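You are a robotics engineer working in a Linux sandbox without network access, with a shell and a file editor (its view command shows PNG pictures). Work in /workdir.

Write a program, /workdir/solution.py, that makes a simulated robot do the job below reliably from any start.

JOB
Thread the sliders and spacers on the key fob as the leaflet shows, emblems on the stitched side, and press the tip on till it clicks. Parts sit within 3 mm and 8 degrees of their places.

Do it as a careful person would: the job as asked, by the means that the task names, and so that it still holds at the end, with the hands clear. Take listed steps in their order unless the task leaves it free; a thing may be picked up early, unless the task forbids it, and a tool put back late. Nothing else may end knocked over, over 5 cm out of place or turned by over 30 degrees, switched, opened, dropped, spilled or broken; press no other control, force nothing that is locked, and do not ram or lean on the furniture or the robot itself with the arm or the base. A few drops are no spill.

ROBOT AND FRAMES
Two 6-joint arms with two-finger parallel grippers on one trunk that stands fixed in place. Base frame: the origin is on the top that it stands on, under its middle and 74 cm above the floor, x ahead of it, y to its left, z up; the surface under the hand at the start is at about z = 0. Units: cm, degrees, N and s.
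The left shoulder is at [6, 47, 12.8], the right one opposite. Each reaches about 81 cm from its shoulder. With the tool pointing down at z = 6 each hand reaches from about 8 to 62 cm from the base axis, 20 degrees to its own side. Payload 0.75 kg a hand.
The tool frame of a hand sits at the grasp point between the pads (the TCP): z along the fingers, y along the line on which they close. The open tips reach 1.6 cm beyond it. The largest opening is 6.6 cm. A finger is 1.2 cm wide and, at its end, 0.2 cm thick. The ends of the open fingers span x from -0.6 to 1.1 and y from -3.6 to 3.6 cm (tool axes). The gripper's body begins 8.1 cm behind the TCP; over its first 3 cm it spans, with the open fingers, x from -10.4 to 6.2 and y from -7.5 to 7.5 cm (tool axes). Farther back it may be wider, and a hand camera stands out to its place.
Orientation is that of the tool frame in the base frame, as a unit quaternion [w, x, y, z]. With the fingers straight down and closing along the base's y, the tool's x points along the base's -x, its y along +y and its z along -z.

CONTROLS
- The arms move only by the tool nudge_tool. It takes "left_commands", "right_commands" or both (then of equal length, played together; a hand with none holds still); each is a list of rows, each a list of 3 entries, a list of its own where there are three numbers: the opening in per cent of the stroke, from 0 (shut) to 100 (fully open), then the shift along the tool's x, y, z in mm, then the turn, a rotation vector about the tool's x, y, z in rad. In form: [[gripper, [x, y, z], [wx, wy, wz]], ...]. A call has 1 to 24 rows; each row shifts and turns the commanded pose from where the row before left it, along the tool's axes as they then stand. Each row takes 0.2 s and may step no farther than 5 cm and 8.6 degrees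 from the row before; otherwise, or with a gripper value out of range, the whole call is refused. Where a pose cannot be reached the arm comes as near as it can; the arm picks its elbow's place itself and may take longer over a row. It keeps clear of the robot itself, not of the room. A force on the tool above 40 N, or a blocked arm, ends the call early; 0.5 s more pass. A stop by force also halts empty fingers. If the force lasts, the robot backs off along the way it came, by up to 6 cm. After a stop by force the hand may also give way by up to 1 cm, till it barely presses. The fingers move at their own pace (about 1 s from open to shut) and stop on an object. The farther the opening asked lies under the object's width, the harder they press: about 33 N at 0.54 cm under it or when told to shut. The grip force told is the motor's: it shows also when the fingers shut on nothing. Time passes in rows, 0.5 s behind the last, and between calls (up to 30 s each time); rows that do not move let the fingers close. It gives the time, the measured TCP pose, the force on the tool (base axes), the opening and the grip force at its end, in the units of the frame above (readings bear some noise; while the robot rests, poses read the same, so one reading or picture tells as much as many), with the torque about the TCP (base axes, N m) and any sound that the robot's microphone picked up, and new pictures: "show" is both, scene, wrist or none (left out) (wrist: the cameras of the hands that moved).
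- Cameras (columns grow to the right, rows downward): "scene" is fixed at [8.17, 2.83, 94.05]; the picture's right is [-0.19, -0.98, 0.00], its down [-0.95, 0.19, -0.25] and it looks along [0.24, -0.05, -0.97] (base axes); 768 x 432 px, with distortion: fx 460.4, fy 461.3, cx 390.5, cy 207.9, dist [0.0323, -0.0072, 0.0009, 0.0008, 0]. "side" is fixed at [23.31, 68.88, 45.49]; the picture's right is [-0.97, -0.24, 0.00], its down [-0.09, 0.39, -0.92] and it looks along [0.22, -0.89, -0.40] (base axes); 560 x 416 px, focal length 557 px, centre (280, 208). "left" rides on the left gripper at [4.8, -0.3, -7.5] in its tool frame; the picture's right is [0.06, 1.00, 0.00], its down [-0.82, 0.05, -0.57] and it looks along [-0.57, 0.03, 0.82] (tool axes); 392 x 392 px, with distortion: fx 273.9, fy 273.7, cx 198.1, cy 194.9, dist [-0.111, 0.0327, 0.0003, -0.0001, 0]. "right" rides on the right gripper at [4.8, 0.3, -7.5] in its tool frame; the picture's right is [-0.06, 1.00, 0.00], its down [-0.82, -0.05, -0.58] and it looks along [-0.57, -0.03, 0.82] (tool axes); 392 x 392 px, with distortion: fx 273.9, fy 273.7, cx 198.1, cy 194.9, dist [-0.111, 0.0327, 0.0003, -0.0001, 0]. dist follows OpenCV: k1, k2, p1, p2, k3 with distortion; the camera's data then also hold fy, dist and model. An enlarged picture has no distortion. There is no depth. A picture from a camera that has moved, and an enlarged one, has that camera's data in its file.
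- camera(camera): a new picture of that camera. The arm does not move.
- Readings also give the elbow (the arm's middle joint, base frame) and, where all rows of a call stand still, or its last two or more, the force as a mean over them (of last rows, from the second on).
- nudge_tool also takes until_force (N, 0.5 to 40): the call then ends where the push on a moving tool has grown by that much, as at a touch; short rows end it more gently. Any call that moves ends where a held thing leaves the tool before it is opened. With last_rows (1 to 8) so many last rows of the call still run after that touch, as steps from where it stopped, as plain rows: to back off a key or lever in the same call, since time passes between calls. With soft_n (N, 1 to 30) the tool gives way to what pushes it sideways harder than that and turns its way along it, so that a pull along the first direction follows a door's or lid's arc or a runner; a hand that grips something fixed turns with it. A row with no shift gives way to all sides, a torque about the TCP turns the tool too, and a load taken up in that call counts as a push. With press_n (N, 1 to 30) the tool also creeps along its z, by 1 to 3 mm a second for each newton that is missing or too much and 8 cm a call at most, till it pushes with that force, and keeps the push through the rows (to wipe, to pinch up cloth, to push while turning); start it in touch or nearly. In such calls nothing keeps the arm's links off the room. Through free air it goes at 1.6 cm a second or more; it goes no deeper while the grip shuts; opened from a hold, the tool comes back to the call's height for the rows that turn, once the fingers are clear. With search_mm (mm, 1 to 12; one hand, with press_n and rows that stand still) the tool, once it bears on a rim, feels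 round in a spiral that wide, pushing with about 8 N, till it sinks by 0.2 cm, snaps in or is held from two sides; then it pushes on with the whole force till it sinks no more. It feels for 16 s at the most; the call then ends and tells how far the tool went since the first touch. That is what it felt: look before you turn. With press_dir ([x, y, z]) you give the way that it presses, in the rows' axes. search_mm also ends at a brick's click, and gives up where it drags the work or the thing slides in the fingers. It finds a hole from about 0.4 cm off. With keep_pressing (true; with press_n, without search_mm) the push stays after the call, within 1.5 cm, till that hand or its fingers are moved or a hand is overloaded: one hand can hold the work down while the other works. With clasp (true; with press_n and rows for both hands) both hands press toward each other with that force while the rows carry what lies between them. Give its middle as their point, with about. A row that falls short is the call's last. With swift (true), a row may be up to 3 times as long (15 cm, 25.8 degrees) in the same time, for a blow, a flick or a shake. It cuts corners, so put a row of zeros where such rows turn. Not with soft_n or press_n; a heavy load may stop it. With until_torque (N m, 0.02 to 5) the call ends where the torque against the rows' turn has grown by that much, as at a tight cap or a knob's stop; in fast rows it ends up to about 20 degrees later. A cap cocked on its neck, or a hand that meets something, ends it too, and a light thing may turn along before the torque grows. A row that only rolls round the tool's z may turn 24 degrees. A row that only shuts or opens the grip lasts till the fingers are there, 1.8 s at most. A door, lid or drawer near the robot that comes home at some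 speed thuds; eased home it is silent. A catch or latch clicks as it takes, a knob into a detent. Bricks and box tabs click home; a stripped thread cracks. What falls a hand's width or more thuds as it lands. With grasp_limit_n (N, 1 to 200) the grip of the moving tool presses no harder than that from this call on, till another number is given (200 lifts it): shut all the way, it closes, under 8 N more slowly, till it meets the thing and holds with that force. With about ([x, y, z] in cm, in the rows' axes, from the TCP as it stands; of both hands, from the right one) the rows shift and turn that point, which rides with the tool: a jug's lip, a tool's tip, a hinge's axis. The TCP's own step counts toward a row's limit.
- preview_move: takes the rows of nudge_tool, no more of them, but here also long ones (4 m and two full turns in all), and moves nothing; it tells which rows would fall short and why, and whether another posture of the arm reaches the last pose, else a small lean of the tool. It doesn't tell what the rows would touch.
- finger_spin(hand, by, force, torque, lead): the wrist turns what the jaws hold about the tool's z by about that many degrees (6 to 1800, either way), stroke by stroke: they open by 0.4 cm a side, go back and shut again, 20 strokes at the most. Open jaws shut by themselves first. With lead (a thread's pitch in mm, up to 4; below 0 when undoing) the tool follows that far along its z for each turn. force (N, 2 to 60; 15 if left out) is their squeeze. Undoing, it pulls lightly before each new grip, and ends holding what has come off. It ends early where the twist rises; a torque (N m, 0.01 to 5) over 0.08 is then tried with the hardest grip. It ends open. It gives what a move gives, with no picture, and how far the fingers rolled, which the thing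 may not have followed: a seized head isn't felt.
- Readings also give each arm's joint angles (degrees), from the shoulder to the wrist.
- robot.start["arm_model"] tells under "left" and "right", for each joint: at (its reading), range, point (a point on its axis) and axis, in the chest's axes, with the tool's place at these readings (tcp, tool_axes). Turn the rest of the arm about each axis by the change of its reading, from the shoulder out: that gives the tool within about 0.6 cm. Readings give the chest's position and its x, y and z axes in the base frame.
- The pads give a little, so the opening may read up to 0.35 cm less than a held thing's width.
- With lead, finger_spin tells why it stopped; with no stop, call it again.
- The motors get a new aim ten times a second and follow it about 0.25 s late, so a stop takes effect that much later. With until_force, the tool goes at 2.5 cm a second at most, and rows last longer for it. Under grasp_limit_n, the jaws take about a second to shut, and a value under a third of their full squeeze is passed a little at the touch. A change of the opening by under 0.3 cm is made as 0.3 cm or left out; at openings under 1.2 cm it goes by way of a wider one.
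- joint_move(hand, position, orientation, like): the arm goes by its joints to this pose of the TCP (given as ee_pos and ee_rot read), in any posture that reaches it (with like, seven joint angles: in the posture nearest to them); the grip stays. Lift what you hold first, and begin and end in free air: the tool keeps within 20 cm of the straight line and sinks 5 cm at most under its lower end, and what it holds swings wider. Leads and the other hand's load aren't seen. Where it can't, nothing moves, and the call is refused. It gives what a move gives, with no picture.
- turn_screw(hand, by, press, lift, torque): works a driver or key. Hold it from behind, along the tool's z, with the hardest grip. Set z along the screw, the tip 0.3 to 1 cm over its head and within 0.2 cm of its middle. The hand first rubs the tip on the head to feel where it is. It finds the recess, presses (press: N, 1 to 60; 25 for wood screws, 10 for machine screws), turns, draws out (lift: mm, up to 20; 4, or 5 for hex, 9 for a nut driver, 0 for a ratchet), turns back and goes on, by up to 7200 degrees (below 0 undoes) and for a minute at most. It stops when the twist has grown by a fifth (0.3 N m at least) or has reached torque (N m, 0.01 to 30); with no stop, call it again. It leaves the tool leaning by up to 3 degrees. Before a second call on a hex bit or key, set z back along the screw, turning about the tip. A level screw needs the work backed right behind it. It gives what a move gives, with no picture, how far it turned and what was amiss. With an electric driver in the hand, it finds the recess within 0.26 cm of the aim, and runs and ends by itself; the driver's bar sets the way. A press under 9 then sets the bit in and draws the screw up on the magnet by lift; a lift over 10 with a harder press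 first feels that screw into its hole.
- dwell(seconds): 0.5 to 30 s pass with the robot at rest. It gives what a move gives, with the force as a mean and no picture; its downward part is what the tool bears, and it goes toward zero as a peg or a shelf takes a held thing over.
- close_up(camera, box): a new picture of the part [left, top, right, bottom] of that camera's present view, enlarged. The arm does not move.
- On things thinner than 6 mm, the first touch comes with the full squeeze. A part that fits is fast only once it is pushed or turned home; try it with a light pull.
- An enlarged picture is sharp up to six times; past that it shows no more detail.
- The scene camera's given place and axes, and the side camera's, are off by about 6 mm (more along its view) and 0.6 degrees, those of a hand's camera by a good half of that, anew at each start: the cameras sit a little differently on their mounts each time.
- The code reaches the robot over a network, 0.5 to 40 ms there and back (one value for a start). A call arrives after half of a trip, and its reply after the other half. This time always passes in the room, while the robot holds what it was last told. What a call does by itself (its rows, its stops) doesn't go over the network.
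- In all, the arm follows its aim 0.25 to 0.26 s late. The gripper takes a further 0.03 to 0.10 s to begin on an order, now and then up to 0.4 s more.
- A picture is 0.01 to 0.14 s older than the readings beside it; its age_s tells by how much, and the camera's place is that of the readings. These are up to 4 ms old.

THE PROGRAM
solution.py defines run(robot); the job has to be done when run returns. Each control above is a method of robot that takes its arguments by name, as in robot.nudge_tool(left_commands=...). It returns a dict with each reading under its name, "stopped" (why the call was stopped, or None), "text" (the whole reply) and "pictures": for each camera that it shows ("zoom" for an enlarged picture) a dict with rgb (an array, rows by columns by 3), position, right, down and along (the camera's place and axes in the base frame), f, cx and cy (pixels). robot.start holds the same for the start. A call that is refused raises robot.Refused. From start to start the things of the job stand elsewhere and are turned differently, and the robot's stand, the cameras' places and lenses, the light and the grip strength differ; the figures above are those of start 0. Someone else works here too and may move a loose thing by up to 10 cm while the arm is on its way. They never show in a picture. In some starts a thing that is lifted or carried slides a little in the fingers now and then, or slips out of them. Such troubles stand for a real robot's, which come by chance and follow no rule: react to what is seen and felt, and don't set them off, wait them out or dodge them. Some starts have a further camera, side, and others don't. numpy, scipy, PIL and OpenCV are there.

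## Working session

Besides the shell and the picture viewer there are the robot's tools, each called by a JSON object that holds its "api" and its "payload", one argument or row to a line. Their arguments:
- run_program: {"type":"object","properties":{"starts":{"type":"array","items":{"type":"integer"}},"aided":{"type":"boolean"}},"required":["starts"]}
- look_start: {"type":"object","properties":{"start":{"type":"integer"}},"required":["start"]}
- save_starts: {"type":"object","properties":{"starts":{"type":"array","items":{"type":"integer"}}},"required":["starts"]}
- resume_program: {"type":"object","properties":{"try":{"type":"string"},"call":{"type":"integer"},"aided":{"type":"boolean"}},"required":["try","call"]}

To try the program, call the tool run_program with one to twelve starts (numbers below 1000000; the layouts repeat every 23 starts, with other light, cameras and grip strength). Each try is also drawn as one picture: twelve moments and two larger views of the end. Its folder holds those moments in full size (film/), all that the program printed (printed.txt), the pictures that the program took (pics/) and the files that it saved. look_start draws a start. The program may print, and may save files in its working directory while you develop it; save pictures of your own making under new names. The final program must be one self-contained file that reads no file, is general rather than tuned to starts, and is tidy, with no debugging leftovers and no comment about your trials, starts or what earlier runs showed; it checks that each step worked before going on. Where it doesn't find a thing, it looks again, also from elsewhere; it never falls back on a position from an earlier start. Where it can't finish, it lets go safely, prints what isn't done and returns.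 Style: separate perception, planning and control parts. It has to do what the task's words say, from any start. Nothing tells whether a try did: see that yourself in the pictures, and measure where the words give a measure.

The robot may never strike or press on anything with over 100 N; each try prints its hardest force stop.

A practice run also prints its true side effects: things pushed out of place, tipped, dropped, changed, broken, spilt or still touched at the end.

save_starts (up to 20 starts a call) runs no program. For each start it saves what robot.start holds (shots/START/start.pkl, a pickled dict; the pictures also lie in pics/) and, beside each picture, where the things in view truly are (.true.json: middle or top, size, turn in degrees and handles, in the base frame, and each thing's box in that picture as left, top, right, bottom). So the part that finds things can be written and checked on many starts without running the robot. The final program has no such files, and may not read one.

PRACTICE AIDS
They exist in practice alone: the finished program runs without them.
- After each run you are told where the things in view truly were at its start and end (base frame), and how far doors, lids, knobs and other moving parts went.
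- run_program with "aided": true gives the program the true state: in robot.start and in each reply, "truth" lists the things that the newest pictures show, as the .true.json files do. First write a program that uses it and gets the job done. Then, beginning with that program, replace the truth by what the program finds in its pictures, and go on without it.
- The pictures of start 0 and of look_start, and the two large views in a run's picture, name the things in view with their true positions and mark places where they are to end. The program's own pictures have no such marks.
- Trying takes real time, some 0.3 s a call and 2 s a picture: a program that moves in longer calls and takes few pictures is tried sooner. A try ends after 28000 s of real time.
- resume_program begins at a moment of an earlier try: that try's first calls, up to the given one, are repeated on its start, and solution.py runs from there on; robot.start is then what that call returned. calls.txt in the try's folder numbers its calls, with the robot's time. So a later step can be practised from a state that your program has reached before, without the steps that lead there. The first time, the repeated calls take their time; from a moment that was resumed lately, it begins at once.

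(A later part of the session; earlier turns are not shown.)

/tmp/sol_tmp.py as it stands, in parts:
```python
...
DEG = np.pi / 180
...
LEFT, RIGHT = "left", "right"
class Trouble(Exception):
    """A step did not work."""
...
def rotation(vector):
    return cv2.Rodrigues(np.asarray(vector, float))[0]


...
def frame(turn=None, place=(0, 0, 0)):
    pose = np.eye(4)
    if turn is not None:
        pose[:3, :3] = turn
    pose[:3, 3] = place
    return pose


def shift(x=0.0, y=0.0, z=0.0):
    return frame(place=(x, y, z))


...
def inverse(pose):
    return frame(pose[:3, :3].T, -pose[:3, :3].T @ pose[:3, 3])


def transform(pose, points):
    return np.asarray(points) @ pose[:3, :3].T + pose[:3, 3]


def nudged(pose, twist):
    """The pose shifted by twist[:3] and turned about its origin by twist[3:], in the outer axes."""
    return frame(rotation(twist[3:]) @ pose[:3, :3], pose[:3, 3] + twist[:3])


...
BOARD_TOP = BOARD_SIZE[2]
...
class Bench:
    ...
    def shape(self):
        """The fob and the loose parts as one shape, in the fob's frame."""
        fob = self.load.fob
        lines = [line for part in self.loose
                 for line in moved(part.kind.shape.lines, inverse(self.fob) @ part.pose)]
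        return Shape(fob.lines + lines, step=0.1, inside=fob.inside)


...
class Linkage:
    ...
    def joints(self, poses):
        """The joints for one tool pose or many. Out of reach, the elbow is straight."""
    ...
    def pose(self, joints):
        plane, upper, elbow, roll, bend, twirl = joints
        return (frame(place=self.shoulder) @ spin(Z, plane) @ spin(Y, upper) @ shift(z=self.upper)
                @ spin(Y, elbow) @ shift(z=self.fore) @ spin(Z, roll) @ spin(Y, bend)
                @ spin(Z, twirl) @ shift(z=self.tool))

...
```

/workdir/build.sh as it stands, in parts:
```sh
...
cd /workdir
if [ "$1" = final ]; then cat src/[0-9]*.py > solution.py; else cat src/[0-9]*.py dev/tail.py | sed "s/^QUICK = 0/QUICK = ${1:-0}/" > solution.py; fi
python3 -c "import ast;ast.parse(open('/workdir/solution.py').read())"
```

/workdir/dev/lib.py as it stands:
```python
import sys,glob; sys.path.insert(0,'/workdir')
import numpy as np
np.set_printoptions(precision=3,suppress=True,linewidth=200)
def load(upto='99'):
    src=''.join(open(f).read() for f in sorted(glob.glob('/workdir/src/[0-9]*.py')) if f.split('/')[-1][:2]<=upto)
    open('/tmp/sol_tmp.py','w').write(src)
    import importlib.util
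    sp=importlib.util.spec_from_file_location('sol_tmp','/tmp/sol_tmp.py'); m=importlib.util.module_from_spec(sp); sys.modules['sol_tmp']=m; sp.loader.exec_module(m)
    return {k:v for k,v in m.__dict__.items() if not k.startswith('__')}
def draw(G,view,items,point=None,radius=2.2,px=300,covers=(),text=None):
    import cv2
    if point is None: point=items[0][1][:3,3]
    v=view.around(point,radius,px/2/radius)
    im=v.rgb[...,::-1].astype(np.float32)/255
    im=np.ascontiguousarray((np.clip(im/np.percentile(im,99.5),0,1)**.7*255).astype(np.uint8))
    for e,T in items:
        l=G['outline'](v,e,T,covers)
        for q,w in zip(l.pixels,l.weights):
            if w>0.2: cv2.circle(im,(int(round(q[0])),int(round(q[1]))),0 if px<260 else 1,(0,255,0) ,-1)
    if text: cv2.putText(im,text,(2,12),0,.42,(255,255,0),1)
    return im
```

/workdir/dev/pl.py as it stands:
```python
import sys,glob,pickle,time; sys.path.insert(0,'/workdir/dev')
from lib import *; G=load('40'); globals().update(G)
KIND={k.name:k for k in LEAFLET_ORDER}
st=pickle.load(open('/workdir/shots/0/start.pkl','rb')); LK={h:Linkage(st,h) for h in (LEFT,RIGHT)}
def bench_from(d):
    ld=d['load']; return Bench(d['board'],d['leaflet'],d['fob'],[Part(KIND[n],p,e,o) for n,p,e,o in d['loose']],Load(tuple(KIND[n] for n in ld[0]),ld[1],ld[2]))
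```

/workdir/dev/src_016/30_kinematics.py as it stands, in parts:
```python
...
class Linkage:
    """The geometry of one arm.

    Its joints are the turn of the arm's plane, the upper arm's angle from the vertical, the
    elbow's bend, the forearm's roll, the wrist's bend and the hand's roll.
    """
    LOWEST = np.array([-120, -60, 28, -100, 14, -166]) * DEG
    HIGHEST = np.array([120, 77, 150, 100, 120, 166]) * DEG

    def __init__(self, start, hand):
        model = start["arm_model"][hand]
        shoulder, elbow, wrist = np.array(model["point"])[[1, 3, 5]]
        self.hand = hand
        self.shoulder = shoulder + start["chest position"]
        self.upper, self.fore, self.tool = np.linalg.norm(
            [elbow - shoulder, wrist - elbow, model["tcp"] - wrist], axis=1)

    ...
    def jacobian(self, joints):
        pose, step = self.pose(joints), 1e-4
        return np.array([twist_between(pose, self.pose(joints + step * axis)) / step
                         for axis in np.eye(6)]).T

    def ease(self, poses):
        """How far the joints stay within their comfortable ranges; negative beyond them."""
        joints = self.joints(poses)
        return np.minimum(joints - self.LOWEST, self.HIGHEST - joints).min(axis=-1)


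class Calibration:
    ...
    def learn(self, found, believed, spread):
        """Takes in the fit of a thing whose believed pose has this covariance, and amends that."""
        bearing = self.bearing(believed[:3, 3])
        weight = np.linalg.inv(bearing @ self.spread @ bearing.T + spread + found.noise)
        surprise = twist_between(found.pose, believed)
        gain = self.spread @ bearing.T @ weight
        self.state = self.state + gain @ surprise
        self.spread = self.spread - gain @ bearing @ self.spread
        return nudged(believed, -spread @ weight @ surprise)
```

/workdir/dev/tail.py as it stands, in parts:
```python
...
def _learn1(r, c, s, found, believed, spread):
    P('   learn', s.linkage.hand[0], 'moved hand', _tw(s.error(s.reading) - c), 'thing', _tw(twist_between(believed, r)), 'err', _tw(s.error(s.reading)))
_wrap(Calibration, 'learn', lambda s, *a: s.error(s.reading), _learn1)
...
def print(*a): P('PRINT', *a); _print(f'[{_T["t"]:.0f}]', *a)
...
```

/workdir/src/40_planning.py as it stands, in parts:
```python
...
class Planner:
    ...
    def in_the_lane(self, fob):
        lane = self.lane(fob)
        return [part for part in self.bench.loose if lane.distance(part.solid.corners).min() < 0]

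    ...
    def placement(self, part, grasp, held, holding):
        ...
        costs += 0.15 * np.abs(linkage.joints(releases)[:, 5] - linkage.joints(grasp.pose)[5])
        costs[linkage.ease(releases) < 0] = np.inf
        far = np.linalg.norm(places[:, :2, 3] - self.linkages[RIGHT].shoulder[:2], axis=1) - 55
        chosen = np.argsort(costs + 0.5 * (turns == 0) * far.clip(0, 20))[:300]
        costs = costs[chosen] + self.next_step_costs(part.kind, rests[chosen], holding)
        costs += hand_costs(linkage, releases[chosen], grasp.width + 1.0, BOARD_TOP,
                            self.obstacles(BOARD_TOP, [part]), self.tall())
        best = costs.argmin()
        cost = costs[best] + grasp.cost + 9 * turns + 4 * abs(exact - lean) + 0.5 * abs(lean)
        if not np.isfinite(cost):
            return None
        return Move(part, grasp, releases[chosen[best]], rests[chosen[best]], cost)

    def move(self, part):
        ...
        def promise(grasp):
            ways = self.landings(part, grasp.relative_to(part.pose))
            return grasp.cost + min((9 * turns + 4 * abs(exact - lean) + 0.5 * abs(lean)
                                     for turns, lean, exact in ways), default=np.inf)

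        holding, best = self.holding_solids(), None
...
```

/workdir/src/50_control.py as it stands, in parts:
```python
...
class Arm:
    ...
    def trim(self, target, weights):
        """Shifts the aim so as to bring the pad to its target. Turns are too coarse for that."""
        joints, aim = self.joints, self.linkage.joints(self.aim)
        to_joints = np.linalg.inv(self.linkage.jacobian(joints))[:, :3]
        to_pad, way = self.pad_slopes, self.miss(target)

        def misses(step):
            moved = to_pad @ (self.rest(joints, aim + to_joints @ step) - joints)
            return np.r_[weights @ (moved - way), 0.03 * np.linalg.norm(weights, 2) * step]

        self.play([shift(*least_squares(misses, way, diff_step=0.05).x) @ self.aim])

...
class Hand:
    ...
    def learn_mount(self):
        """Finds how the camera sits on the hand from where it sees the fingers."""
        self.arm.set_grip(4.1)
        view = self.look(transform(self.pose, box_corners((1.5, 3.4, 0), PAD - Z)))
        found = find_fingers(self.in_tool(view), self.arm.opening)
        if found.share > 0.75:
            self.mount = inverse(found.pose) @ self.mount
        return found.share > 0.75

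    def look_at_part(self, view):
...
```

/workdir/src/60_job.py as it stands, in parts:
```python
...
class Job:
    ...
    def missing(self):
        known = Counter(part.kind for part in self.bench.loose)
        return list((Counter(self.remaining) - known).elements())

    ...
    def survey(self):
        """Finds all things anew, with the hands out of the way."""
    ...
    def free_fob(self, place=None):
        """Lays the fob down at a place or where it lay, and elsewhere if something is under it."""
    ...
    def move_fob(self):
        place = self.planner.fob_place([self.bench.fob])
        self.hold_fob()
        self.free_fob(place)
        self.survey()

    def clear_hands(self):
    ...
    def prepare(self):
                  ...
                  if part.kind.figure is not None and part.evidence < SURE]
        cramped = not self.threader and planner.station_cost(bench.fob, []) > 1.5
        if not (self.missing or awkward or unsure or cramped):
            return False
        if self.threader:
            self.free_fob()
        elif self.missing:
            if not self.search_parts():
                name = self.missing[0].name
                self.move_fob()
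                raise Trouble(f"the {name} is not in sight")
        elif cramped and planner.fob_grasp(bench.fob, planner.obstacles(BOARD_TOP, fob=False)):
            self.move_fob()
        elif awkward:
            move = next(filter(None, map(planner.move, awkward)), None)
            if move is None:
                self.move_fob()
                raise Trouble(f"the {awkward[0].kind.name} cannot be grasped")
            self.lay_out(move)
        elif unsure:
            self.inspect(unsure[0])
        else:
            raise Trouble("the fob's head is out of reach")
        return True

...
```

```bash
cd /workdir; cat src/22_parts.py src/23_tracking.py
```

```text
LEAST_MERIT = 1.5


def silhouette(view, points, margin=0.0):
    """A mask of what a body with these corners covers in the view, grown by so many cm."""
    mask = np.zeros(view.rgb.shape[:2], np.uint8)
    hull = cv2.convexHull(np.int32(np.clip(view.project(points), -1e4, 1e4)))
    cv2.fillConvexPoly(mask, hull, 1)
    width = int(2 * abs(margin) * view.scale(points.mean(axis=0)))
    if width:
        cv2.polylines(mask, [hull], True, int(margin > 0), width)
    return mask > 0


def board_colour(view, bench):
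    """The colour in which this camera shows the grey of the board."""
    grid = np.array(list(itertools.product(np.linspace(-0.45, 0.45, 30), repeat=2)))
    pixels = view.project(transform(bench.board, raised(grid * BOARD_SIZE[:2], BOARD_TOP / 2)))
    pixels = np.int32(pixels[view.shows(pixels)])
    colours = view.rgb[pixels[:, 1], pixels[:, 0]] + 1.0
    if len(colours) < 20:
        return np.ones(3)
    colours = colours[colours.sum(axis=1) >= np.median(colours.sum(axis=1))]
    return np.median(colours / colours.mean(axis=1, keepdims=True), axis=0)


def body_colour(view, solid, covers, grey):
    """Hue and saturation of the most colourful part of a body, which glare has spared."""
    centre = solid.corners.mean(axis=0)
    near = view.around(centre, 2.0, 28)
    rows, columns = np.nonzero(silhouette(near, solid.corners, -0.06))
    spots = near.eye + near.rays(np.c_[columns, rows]) * (near.depth(centre) - 0.5)
    shown = np.ones(len(spots), bool)
    for cover in covers:
        shown &= ~cover.hides(spots, near.eye)
    if shown.sum() < 10:
        return 0.0, 0.0
    colours = near.rgb[rows[shown], columns[shown]].astype(np.float32)
    burnt = np.clip((colours.min(axis=1, keepdims=True) - 215) / 25, 0, 1)
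    colours = colours / (grey + burnt * (1 - grey))
    vividness = np.ptp(colours, axis=1) / (colours.max(axis=1) + 60)
    colour = colours[vividness >= np.quantile(vividness, 0.9)].mean(axis=0)
    hue, saturation, _ = cv2.cvtColor(np.float32([[colour / 255]]), cv2.COLOR_RGB2HSV)[0, 0]
    return float(hue), float(saturation)


def colour_misfit(kind, colour):
    """From 0, for the colour of this kind, to 1."""
    hue, saturation = colour
    if kind.hue is None:
        return np.clip((saturation - 0.13) / 0.3, 0, 1)
    off = abs((hue - kind.hue + 180) % 360 - 180)
    return np.clip(max((off - 14 - 2 / (saturation + 0.05)) / 20, (0.3 - saturation) / 0.45), 0, 1)


def standing_turns(shape):
    """For each face that a shape may stand on, the turns that look different."""
    half, full = np.arange(0, 180, 10) * DEG, np.arange(0, 360, 10) * DEG
    rests = [(np.eye(3), full if shape is TIP else half),
             (rotation(X * 90 * DEG), full if shape is TIP else half),
             (rotation(Y * 90 * DEG), half)]
    if shape is TIP:
        rests.append((rotation(Y * -90 * DEG), half))
    return [[rotation(Z * yaw) @ rest for yaw in yaws] for rest, yaws in rests]


def leaning_turns(shape, rim):
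    """For each axis that may lie along the board's edge, the turns of a shape that leans on it."""
    quarters = range(0, 360 if shape is TIP else 180, 90)
    return [[rim[:3, :3] @ rotation(Y * (quarter + tilt) * DEG) @ rotation(Z * yaw * DEG)
             for tilt in range(15, 90, 12)]
            for quarter in quarters for yaw in (0, 90)]


def resting_poses(view, bench, shape, pixel, slack):
    """Groups of the poses in which a shape that is seen about this pixel may be at rest."""
    spot = view.at_height(pixel, 0.7)
    beyond = bench.beyond_board(spot)
    groups = []
    if bench.beyond_board(view.at_height(pixel, BOARD_TOP + 0.6)) < slack + 0.7:
        groups += [(turns, BOARD_TOP) for turns in standing_turns(shape)]
    if beyond > -slack:
        groups += [(turns, 0.0) for turns in standing_turns(shape)]
    if -slack < beyond < slack + 1.5:
        groups += [(turns, 0.0) for turns in leaning_turns(shape, bench.nearest_rim(spot))]
    return [[frame(turn, view.at_height(pixel, floor - (shape.corners @ turn[2]).min()))
             for turn in turns] for turns, floor in groups]


def leans(pose):
    return np.abs(pose[2, :3]).max() < np.cos(11 * DEG)


def lies_low(shape, pose):
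    """Whether a part stands on the table, not on the board."""
    return transform(pose, shape.corners)[:, 2].min() < BOARD_TOP / 2


def unrest(bench, shape, pose):
    """By how many cm a pose is at odds with what should hold the part up."""
    if not lies_low(shape, pose):
        return max(bench.beyond_board(pose[:3, 3]), 0) + 0.6 * leans(pose)
    clearance = bench.board_solid.distance(transform(pose, shape.coarse.points)).min()
    return abs(clearance) + 0.25 if leans(pose) else max(-clearance, 0)


def with_board(covers, bench, shape, pose):
    return [*covers, bench.board_solid] if lies_low(shape, pose) else covers


class Patch:
    """The surroundings of a spot in a view, with the edges there that are still unexplained."""
    SCALE = 28

    def __init__(self, view, bench, spot, radius, covers):
        self.view = view.around(spot, radius, self.SCALE)
        self.edges, _ = sharp_edges(self.view)
        self.edges[self.trace(BOARD.coarse, bench.board, (), 0.08)] *= 0.5
        for cover in covers:
            self.edges[silhouette(self.view, cover.corners, 0.06)] = 0

    def trace(self, edges, pose, covers, width):
        """A mask of what lies within so many cm of a model's visible edges."""
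        line = outline(self.view, edges, pose, covers, margin=-50)
        along = line.normals[:, ::-1] * (1, -1) * edges.step * self.SCALE / 2
        strokes = np.int32(np.stack([line.pixels - along, line.pixels + along], axis=1) * 16)
        mask = np.zeros(self.edges.shape, np.uint8)
        cv2.polylines(mask, list(strokes), False, 1, round(2 * width * self.SCALE) - 1, shift=4)
        return mask > 0

    def merit(self, shape, pose, covers):
        """The length of the edges that a model explains, less a share of those that it lacks."""
        explained = self.edges[self.trace(shape.fine, pose, covers, 0.08)].sum() / self.SCALE
        found = judge(self.view, shape.fine, pose, covers)
        return explained - 1.0 * found.length * (1 - found.share)


def emblem_share(view, kind, pose, covers):
    """How much of the emblem's outline is matched, or None if its face is not in sight."""
    found = judge(view, kind.emblem.fine, pose, covers)
    facing = unit(view.eye - pose[:3, 3]) @ pose[:3, 2]
    whole = kind.emblem.fine.weights.sum() * kind.emblem.fine.step
    return found.share if facing > 0.25 and found.length > 0.3 * whole else None


def emblem_evidence(view, kind, pose, covers):
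    """Positive where the view speaks for the emblem being toward z, negative for the other side.

    On white, glare may wash the emblem out, so less of it has to show.
    """
    if kind.figure is not None:
        for sign, side in ((1, pose), (-1, pose @ spin(X, np.pi))):
            share = emblem_share(view, kind, side, covers)
            if share is not None:
                return sign * (share - (0.25 if kind.hue is None else 0.4))
    return 0.0


@dataclass
class Sighting:
    """A reading of something seen as a part of some kind."""
    part: Part
    merit: float
    share: float


def rate(patch, bench, kind, found, covers, colour, slack):
    """Rates a fitted pose as one of this kind, with the emblem on the side that suits best."""
    covers = with_board(covers, bench, kind.shape, found.pose)
    part = Part(kind, found.pose)
    if kind.figure is not None:
        for pose in (found.pose, found.pose @ spin(X, np.pi)):
            if (emblem_share(patch.view, kind, pose, covers) or 0) > 0.7:
                part = Part(kind, pose, evidence=0.3)
    merit = patch.merit(kind.model if part.evidence else kind.shape, part.pose, covers)
    merit -= 1.0 * (abs(part.pose[2, 2]) < 0.9) * (1 + (not lies_low(kind.shape, part.pose)))
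    merit -= 8 * max(unrest(bench, kind.shape, part.pose) - slack, 0)
    return Sighting(part, merit - 8 * colour_misfit(kind, colour), found.share)


def agrees(kind, pose, expected):
    distance, angle = gap(kind.alike(pose, expected), expected)
    return distance < 1.5 and angle < 20 * DEG


def silhouette_gap(view, solid, point):
    """About how many cm beside the line of sight to a point a body lies."""
    hull = cv2.convexHull(np.float32(view.project(solid.corners)))
    return -cv2.pointPolygonTest(hull, tuple(view.project(point)), True) / view.scale(point)


def sight(view, bench, spot, reach, kinds, covers, doubt, grey, expected=None):
    """For each kind, the best reading of what is seen within so many cm of a spot."""
    covers = [cover for cover in covers if silhouette_gap(view, cover, spot) < reach + 2]
    matcher = Matcher(view, spot, 2.0, reach)
    patch = Patch(view, bench, spot, reach + 2.0, covers)
    slack = 0.15 + doubt[2]
    readings = {kind: [] for kind in kinds}
    for shape in dict.fromkeys(kind.shape for kind in kinds):
        groups = resting_poses(view, bench, shape, view.project(spot), reach)
        for poses in groups + ([] if expected is None else [[expected]]):
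            hiding = with_board(covers, bench, shape, poses[0])
            tries = sorted((matcher.slide(shape.coarse, pose, hiding) for pose in poses),
                           key=lambda found: -found[0])
            for _, pose in tries[:2]:
                if unrest(bench, shape, pose) > slack + 0.4:
                    continue
                spread = np.maximum(doubt, [0, 0, 0.1, 0.1, 0.1, 0]) if leans(pose) else doubt
                found = fit(patch.view, shape.fine, pose, spread, 0.15, hiding)
                colour = body_colour(patch.view, shape.solid.at(found.pose), hiding, grey)
                for kind in readings:
                    if kind.shape is shape and colour_misfit(kind, colour) < 1:
                        readings[kind].append(rate(patch, bench, kind, found, covers, colour, slack))

    def appeal(seen):
        usual = expected is not None and agrees(seen.part.kind, seen.part.pose, expected)
        return seen.merit + 1.5 * usual

    return {kind: max(found, key=appeal) for kind, found in readings.items() if found}


def cornerness(view, mask, scale):
    """High where, within the mask, edges run in more than one direction."""
    slopes = np.array([cv2.Sobel(view.tone, -1, *order) / 8 for order in ((1, 0), (0, 1))])
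    strength = (slopes ** 2).sum(axis=(0, 3))
    weight = mask * strength / (strength + 0.03 ** 2) ** 2
    xx, yy, xy = (cv2.GaussianBlur(weight * (slopes[i] * slopes[j]).sum(axis=2), (0, 0), 0.8 * scale)
                  for i, j in ((0, 0), (1, 1), (0, 1)))
    return (xx + yy - np.sqrt((xx - yy) ** 2 + 4 * xy ** 2)) / 2


def find_parts(view, bench, area, kinds, covers, doubt, grey):
    """Finds parts of these kinds, each at most once, in an area and away from the covers."""
    scale = 10
    centre = area.mean(axis=0)
    small = view.around(centre, np.linalg.norm(area - centre, axis=1).max(), scale)
    shown = view.at_height(rectangle(*view.size - 8) + view.size / 2, centre[2])
    mask = silhouette(small, area) & silhouette(small, shown)
    for cover in covers:
        mask &= ~silhouette(small, cover.corners, 0.4)
    covers, spots = list(covers), []
    for _ in range(len(kinds) + 10):
        corners = cornerness(small, mask, scale)
        peak = np.unravel_index(corners.argmax(), corners.shape)
        if corners[peak] < 0.02:
            break
        spot = small.at_height(peak[::-1], 1.5)
        readings = sight(view, bench, spot, 1.7, LEAFLET_ORDER, covers, doubt, grey)
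        best = max(readings.values(), key=lambda seen: seen.merit, default=None)
        if best and best.merit > LEAST_MERIT:
            spots.append(readings)
            covers.append(best.part.solid)
            mask &= ~silhouette(small, covers[-1].corners, 0.4)
        else:
            mask &= ~silhouette(small, box_corners(0.9, spot))
    merits = [[readings[kind].merit if kind in readings else 0.0 for readings in spots]
              + [LEAST_MERIT] * len(kinds) for kind in kinds]
    return [spots[column][kinds[row]].part
            for row, column in zip(*linear_sum_assignment(merits, maximize=True))
            if column < len(spots)]


def strap_guesses(view, bench):
    """Where the fob may lie, by the largest streaks of brown, as poses of the strap's middle."""
    small = view.around(bench.board[:3, 3], 42, 8)
    colours = np.float32(small.rgb / board_colour(view, bench) / 255)
    hue, saturation, _ = cv2.split(cv2.cvtColor(colours, cv2.COLOR_RGB2HSV))
    mask = (np.abs((hue - 12 + 180) % 360 - 180) < 45) & (saturation > 0.12)
    mask &= ~silhouette(small, LEAFLET.solid.at(bench.leaflet).corners, 1.0)
    mask &= silhouette(small, bench.board_solid.corners, 6.0)
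    mask = cv2.morphologyEx(np.uint8(mask), cv2.MORPH_CLOSE, np.ones((3, 3), np.uint8))
    _, labels, stats, _ = cv2.connectedComponentsWithStats(mask)
    guesses = []
    for label in 1 + np.argsort(-stats[1:, cv2.CC_STAT_AREA])[:2]:
        spots = small.at_height(np.argwhere(labels == label)[:, ::-1], BOARD_TOP + HEIGHT / 2)
        centre = spots.mean(axis=0)
        yaw = heading(np.linalg.svd(spots - centre, full_matrices=False)[2][0])
        guesses += [upright(centre, yaw), upright(centre, yaw + np.pi)]
    return guesses


def find_fob(view, bench):
    """Finds the fob, with what has been threaded on it, lying on the board."""
    shape = bench.load.fob
    middle = shift(STRAP_LENGTH / 2)
    searches = [(guess, 6, 4) for guess in strap_guesses(view, bench)]
    if bench.fob is not None:
        searches.append((flat_on_board(bench.fob @ middle), 45, 11))
    fits = [Fit(None)]
    for guess, turn, reach in searches:
        matcher = Matcher(view, guess[:3, 3], 13, reach, 8)
        tries = [matcher.slide(shape.coarse, guess @ spin(Z, angle * DEG) @ inverse(middle))
                 for angle in np.arange(-turn, turn + 1, 1.5)]
        pose = max(tries, key=lambda found: found[0])[1]
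        fits.append(best_fit(view, shape.fine, jogged(pose, 0.3 * X, 0.25 * Y),
                             [1, 1, 0.03, 0.005, 0.005, 0.1], 0.2))
    return max(fits, key=lambda found: found.support)


RESTING = np.array([0, 0, 0.03, 0.005, 0.005, 0])
LEANING = np.array([0, 0, 0.15, 0.1, 0.1, 0])


def promising(view, shape, poses, covers, reach, count):
    """The few among many poses at which most of a shape's edges have an edge within reach."""
    def promise(pose):
        line = outline(view, shape.coarse, pose, covers)
        if not len(line.pixels):
            return 0.0
        width = max(reach * view.scale(pose[:3, 3]), 2.0)
        offsets, sureness = find_edges(view, line, width)
        return line.lengths @ (sureness * np.exp(-(1.5 * offsets / width) ** 2) - 0.15)

    return sorted(poses, key=promise)[-count:]


def find_fingers(view, opening):
    """Where the fingers are against their nominal place, in a view given in the tool frame."""
    shape = finger_shape(opening)
    across, along = np.linspace(-1.2, 1.2, 13), np.linspace(-1.05, 1.05, 7)
    poses = [shift(*place) for place in itertools.product(across, across, along)]
    return best_fit(view, shape.fine, promising(view, shape, poses, (), 0.18, 6),
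                    np.repeat([0.6, 0.005], 3), 0.18)


def find_bench(view, bench, covers):
    """Fits all that lies on the bench as one, in the fob's frame, in a view whose pose is unsure."""
    shape, middle = bench.shape(), shift(FOB_LENGTH / 2)
    matcher = Matcher(view, (bench.fob @ middle)[:3, 3], 16, 4.5, 8)
    tries = [matcher.slide(shape.coarse, bench.fob @ middle @ shift(z=rise) @ spin(Z, turn * DEG)
                           @ inverse(middle), covers)
             for turn in range(-8, 9, 2) for rise in (-2, -1, 0, 1, 2)]
    poses = [pose for _, pose in sorted(tries, key=lambda found: -found[0])[:4]]
    doubt = np.repeat([2, 0.1], 3)
    first = best_fit(view, shape.coarse, poses, doubt, 0.9, covers)
    return best_fit(view, shape.fine, jogged(first.pose, 0.3 * X, 0.3 * Y), doubt, 0.3, covers)


@dataclass
class Belief:
    """A pose, and the covariance of the twist by which it may be off."""
    pose: np.ndarray
    spread: np.ndarray

    @property
    def place(self):
        return self.pose[:3, 3]

    def loosened(self, doubt, pivot):
        return Belief(self.pose, self.spread + covariance(doubt, pivot, self.place))

    def surprise(self, found):
        twist = twist_between(self.pose, found.pose)
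        return twist @ np.linalg.solve(self.spread + found.noise, twist)

    def updated(self, found):
        gain = self.spread @ np.linalg.inv(self.spread + found.noise)
        return Belief(nudged(self.pose, gain @ twist_between(self.pose, found.pose)),
                      self.spread - gain @ self.spread)


def track(view, shape, belief, covers):
    """Fits a shape about where it is believed to be, and then about the best place so far."""
    doubt = np.sqrt(np.trace(belief.spread[:3, :3]) / 3)
    count = int(np.clip(1000 * doubt, 100, 400))
    twists = np.random.default_rng(0).multivariate_normal(np.zeros(6), belief.spread, count)
    centre, best = belief.pose, fit(view, shape.fine, belief.pose, belief.spread / 9, 0.08, covers)
    for width in (1.15, 0.6):
        reach = np.clip(0.55 * width * doubt, 0.14, 0.4)
        poses = [nudged(centre, width * twist) for twist in twists]
        fits = [fit(view, shape.fine, pose, belief.spread / 3, reach, covers, belief.pose)
                for pose in promising(view, shape, poses, covers, reach, 5)]
        best = max([best, *fits], key=lambda found: found.support - belief.surprise(found) / 6)
        centre = best.pose
    return fit(view, shape.fine, best.pose, belief.spread / 9, 0.06, covers, belief.pose)


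def slid(view, shape, pose, covers, offsets):
    """Of these offsets along x, the one with which a shape agrees best with the picture."""
    return max(offsets, key=lambda x: judge(view, shape.fine, pose @ shift(x), covers).support)


def measure_load(view, load, pose, covers, reach):
    """Amends a load and the fob's pose, whose pieces may each be off along the strap."""
    offsets = np.arange(-reach, reach, 0.05)
    moves = []
    for parts in (load.parts[-1:], load.parts[:-1]):
        if parts:
            stack = stack_shape(parts)
            moves.append(slid(view, stack, pose, covers, offsets))
            covers = [*covers, stack.solid.at(pose @ shift(moves[-1]))]
    if not moves:
        return Load(), pose
    at_ends = slid(view, ENDS, pose, covers, offsets)
    space = max(load.gap + moves[-1] - moves[0], 0)
    return Load(load.kinds, load.bare + moves[0] - at_ends, space), pose @ shift(at_ends)


def read_load(view, loads, pose, covers, reach):
    """Measures which of these loads the fob bears. The first is the likeliest."""
    def merit(load, pose):
        found = judge(view, load.fob.fine, pose, covers)
        return found.length * (found.share - 0.55) + 0.5 * (load.kinds == loads[0].kinds)

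    readings = [measure_load(view, load, pose, covers, reach) for load in loads]
    return max(readings, key=lambda reading: merit(*reading))


def seated(shape, pose):
    """The nearest pose in which a shape stands flat on the board or the table, unless it leans."""
    if leans(pose):
        return pose
    up = max([*pose[:3, :3].T, *-pose[:3, :3].T], key=lambda axis: axis[2])
    turn = swing(up, Z) @ pose[:3, :3]
    floor = 0.0 if lies_low(shape, pose) else BOARD_TOP
    return frame(turn, (*pose[:2, 3], floor - (shape.corners @ turn[2]).min()))
```

```bash
cd /workdir; cat > dev/bias.py <<'E'
import sys; sys.path.insert(0,'/workdir/dev')
from pl import *
for d in sorted(glob.glob('/workdir/runs/0[12][90]_start2*')):
    try: L=pickle.load(open(d+'/log.pkl','rb'))
    except Exception as e: continue
    out=[]
    for h in (LEFT,RIGHT):
        ls=[l for l in L['looks'] if l['h']==h]; st=ls[-1]['cal'][0]
        ms=[m for m in L['moves'] if m['h']==h]; m=min(ms,key=lambda m:m['q1'][2])
        T=LK[h].pose(m['q1']); true=nudged(T,st[:6])
        out.append(f"{h[0]} {st[:3].round(1)} {(st[3:6]/DEG).round(1)} minelb {m['q1'][2]/DEG:.0f} true {LK[h].joints(true)[2]/DEG:.0f} z {T[2,3]:.1f} {m['tag']}")
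    print(d[-3:],' | '.join(out))
E
OMP_NUM_THREADS=1 python3 dev/bias.py
```

```text
230 l [-0.9 -0.1 -0.2] [-0.7  0.2 -1.3] minelb 35 true 39 z 8.4 set_down | r [-1.3 -0.3  0.1] [ 0.2 -0.1  1.3] minelb 29 true 37 z 8.2 approach
232 l [ 0.1 -0.6  0.1] [-0.2  0.7  0.6] minelb 35 true 30 z 8.1 set_down | r [ 0.2 -1.   0. ] [-0.2 -0.1  1.8] minelb 31 true 33 z 8.2 thread
233 l [-0.3  0.6  0.1] [ 0.5 -1.1  0.1] minelb 23 true 30 z 8.5 set_down | r [-0.2  1.4 -0.1] [-0.7 -0.4 -1. ] minelb 37 true 32 z 9.0 approach
234 l [ 0.5  1.1 -0.2] [ 0.1 -0.8 -0.8] minelb 24 true 30 z 9.0 approach | r [0.6 0.8 0.1] [ 0.3  0.7 -1.6] minelb 38 true 32 z 16.0 calibrate
235 l [ 0.5  0.5 -0.2] [ 1.  -0.5 -0.7] minelb 30 true 30 z 8.9 calibrate | r [0.9 0.5 0.1] [ 0.2  0.4 -0.8] minelb 45 true 39 z 8.3 calibrate
236 l [-0.9  0.3  0.1] [ 0.6 -1.9 -1.5] minelb 4 true 23 z 7.9 set_down | r [-1.   0.3  0.2] [-1.4  0.6  1.2] minelb 19 true 16 z 22.4 None
238 l [-0.3  0.9 -0. ] [ 0.7 -1.1 -1.1] minelb 29 true 35 z 8.6 approach | r [-0.2  0.8 -0. ] [-1.6  0.2  2.7] minelb 26 true 15 z 22.1 None
239 l [1.  0.3 0. ] [-0.2  0.  -0.7] minelb 36 true 34 z 7.8 set_down | r [0.9 0.1 0.1] [ 0.2  0.4 -1.6] minelb 33 true 29 z 22.3 None
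241 l [-0.3 -0.2  0.2] [-0.7  1.   1.8] minelb 22 true 22 z 7.6 set_down | r [ 0.  -1.1 -0.1] [0.3 0.1 0. ] minelb 20 true 27 z 8.8 set_down
243 l [ 1.3 -2.  -0.1] [-0.2  0.7 -1.6] minelb 50 true 38 z 7.6 set_down | r [ 1.2 -1.8  0.1] [-0.3  0.3 -1.3] minelb 27 true 26 z 8.9 calibrate
244 l [ 0.8 -0.3  0. ] [0.1 0.2 0.1] minelb 37 true 32 z 8.3 approach | r [ 1.  -1.1  0.1] [ 0.3  0.3 -1.3] minelb 31 true 31 z 8.1 set_down
245 l [-0.3 -0.1  0. ] [0.2 1.1 1. ] minelb 36 true 35 z 27.0 None | r [-0.5 -1.3  0.3] [ 0.3 -0.4  1. ] minelb 38 true 45 z 8.4 set_down
246 l [ 0.1 -0.1 -0.1] [ 0.3 -0.3  0.2] minelb 39 true 38 z 8.2 set_down | r [-0.5 -0.7  0.2] [0.7 0.4 0.3] minelb 48 true 52 z 7.8 approach
247 l [ 0.6 -0.4  0.1] [ 0.1  0.7 -0.6] minelb 38 true 33 z 8.7 set_down | r [0.  0.5 0.1] [-0.4  0.1 -0.8] minelb 24 true 18 z 22.3 None
248 l [0.3 1.2 0.1] [-0.2  1.1  1.1] minelb 29 true 36 z 9.0 set_down | r [ 0.   1.1 -0.1] [ 0.3 -0.4  1.2] minelb 40 true 36 z 8.3 set_down
249 l [ 0.3 -0.3  0.1] [ 0.1 -0.1 -0.1] minelb 39 true 36 z 7.8 set_down | r [ 0.3  0.3 -0.1] [-0.2 -0.1  0.5] minelb 19 true 15 z 25.8 None
250 l [ 0.3 -0.9  0.1] [0.1 1.6 1.8] minelb 42 true 36 z 8.9 set_down | r [-0.1 -1.   0.1] [-0.2  1.  -0.3] minelb 25 true 30 z 22.4 None
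251 l [-0.2  0.3  0. ] [-0.1 -1.1 -1.2] minelb 26 true 30 z 8.5 set_down | r [ 0.2  0.5 -0.1] [-1.6 -0.7  1.5] minelb 40 true 36 z 22.3 None
```

```bash
cd /workdir; python3 - <<'E'
s=open('src/30_kinematics.py').read()
s=s.replace('''    elbow's bend, the forearm's roll, the wrist's bend and the hand's roll.
    """''','''    elbow's bend, the forearm's roll, the wrist's bend and the hand's roll. Its bias is the twist
    by which the hand lies off its readings wherever it is.
    """''')
s=s.replace('''        self.hand = hand
        self.shoulder''','''        self.bias = np.zeros(6)
        self.shoulder''')
s=s.replace('''        joints = self.joints(poses)
        return np.minimum(joints - self.LOWEST''','''        readings = frame(rotation(-self.bias[3:])) @ poses
        readings[..., :3, 3] = poses[..., :3, 3] - self.bias[:3]
        joints = self.joints(readings)
        return np.minimum(joints - self.LOWEST''')
s=s.replace('''        self.spread = self.spread - gain @ bearing @ self.spread
''','''        self.spread = self.spread - gain @ bearing @ self.spread
        self.linkage.bias = self.state[:6]
''')
open('src/30_kinematics.py','w').write(s)

s=open('src/40_planning.py').read()
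s=s.replace('''        cost = costs[best] + grasp.cost + 9 * turns + 4 * abs(exact - lean) + 0.5 * abs(lean)
        if not np.isfinite(cost):
            return None
        return Move(part, grasp, releases[chosen[best]], rests[chosen[best]], cost)
''','''        release, rest = releases[chosen[best]], rests[chosen[best]]
        drop = transform(rest, shape.corners)[:, 2].min() - BOARD_TOP
        cost = costs[best] + grasp.cost + landing_cost(turns, lean, exact) + 3 * drop
        return Move(part, grasp, release, shift(z=-drop) @ rest, cost) if cost < np.inf else None
''')
s=s.replace('''            return grasp.cost + min((9 * turns + 4 * abs(exact - lean) + 0.5 * abs(lean)
                                     for turns, lean, exact in ways), default=np.inf)
''','''            return grasp.cost + min((landing_cost(*way) for way in ways), default=np.inf)
''')
s=s.replace('''@dataclass
class Move:''','''def landing_cost(turns, lean, exact):
    return 9 * turns + 4 * abs(exact - lean) + 0.5 * abs(lean)


@dataclass
class Move:''')
open('src/40_planning.py','w').write(s)

s=open('src/50_control.py').read()
s=s.replace("np.linalg.inv(self.linkage.jacobian(joints))[:, :3]","np.linalg.pinv(self.linkage.jacobian(joints), 1e-4)[:, :3]")
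s=s.replace('''            self.mount = inverse(found.pose) @ self.mount
        return found.share > 0.75
''','''            self.mount = inverse(found.pose) @ self.mount
''')
open('src/50_control.py','w').write(s)

s=open('src/60_job.py').read()
s=s.replace('''        self.free_fob(place)
        self.survey()
''','''        self.free_fob(place)
''')
s=s.replace('''                name = self.missing[0].name
                self.move_fob()
                raise Trouble(f"the {name} is not in sight")
''','''                self.move_fob()
                raise Trouble(f"the {self.missing[0].name} is not in sight")
''')
s=s.replace('''fob=False)):
            self.move_fob()
''','''fob=False)):
            self.move_fob()
            self.survey()
''')
s=s.replace('''            if move is None:
                self.move_fob()
''','''            if move is None:
                if planner.in_the_lane(bench.fob):
                    self.move_fob()
''')
open('src/60_job.py','w').write(s)
s=open('dev/tail.py').read()
s=s.replace("s.linkage.hand[0]","'lr'[int(s.linkage.shoulder[1] < 0)]")
open('dev/tail.py','w').write(s)
E
grep -n "\.hand\b" src/*.py | grep -v "grasp\.hand" ; OMP_NUM_THREADS=1 python3 dev/tablerand.py | tail -4; ./build.sh
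```

```text
18: right 26 3.3 7.84 [ 0.61 -0.38  0.25] 1
move right -29.999999999999996 45.0 [ 39.407 -18.108   1.95 ] [ 0.  0. -1.]
164 Counter({0: 140, 1: 20, 2: 3, 3: 1}) time 17.9
(3, 'brass spacer', array([50.1,  2.4,  0.5]), array([0., 0., 1.]), 0.18, 5.4)
```

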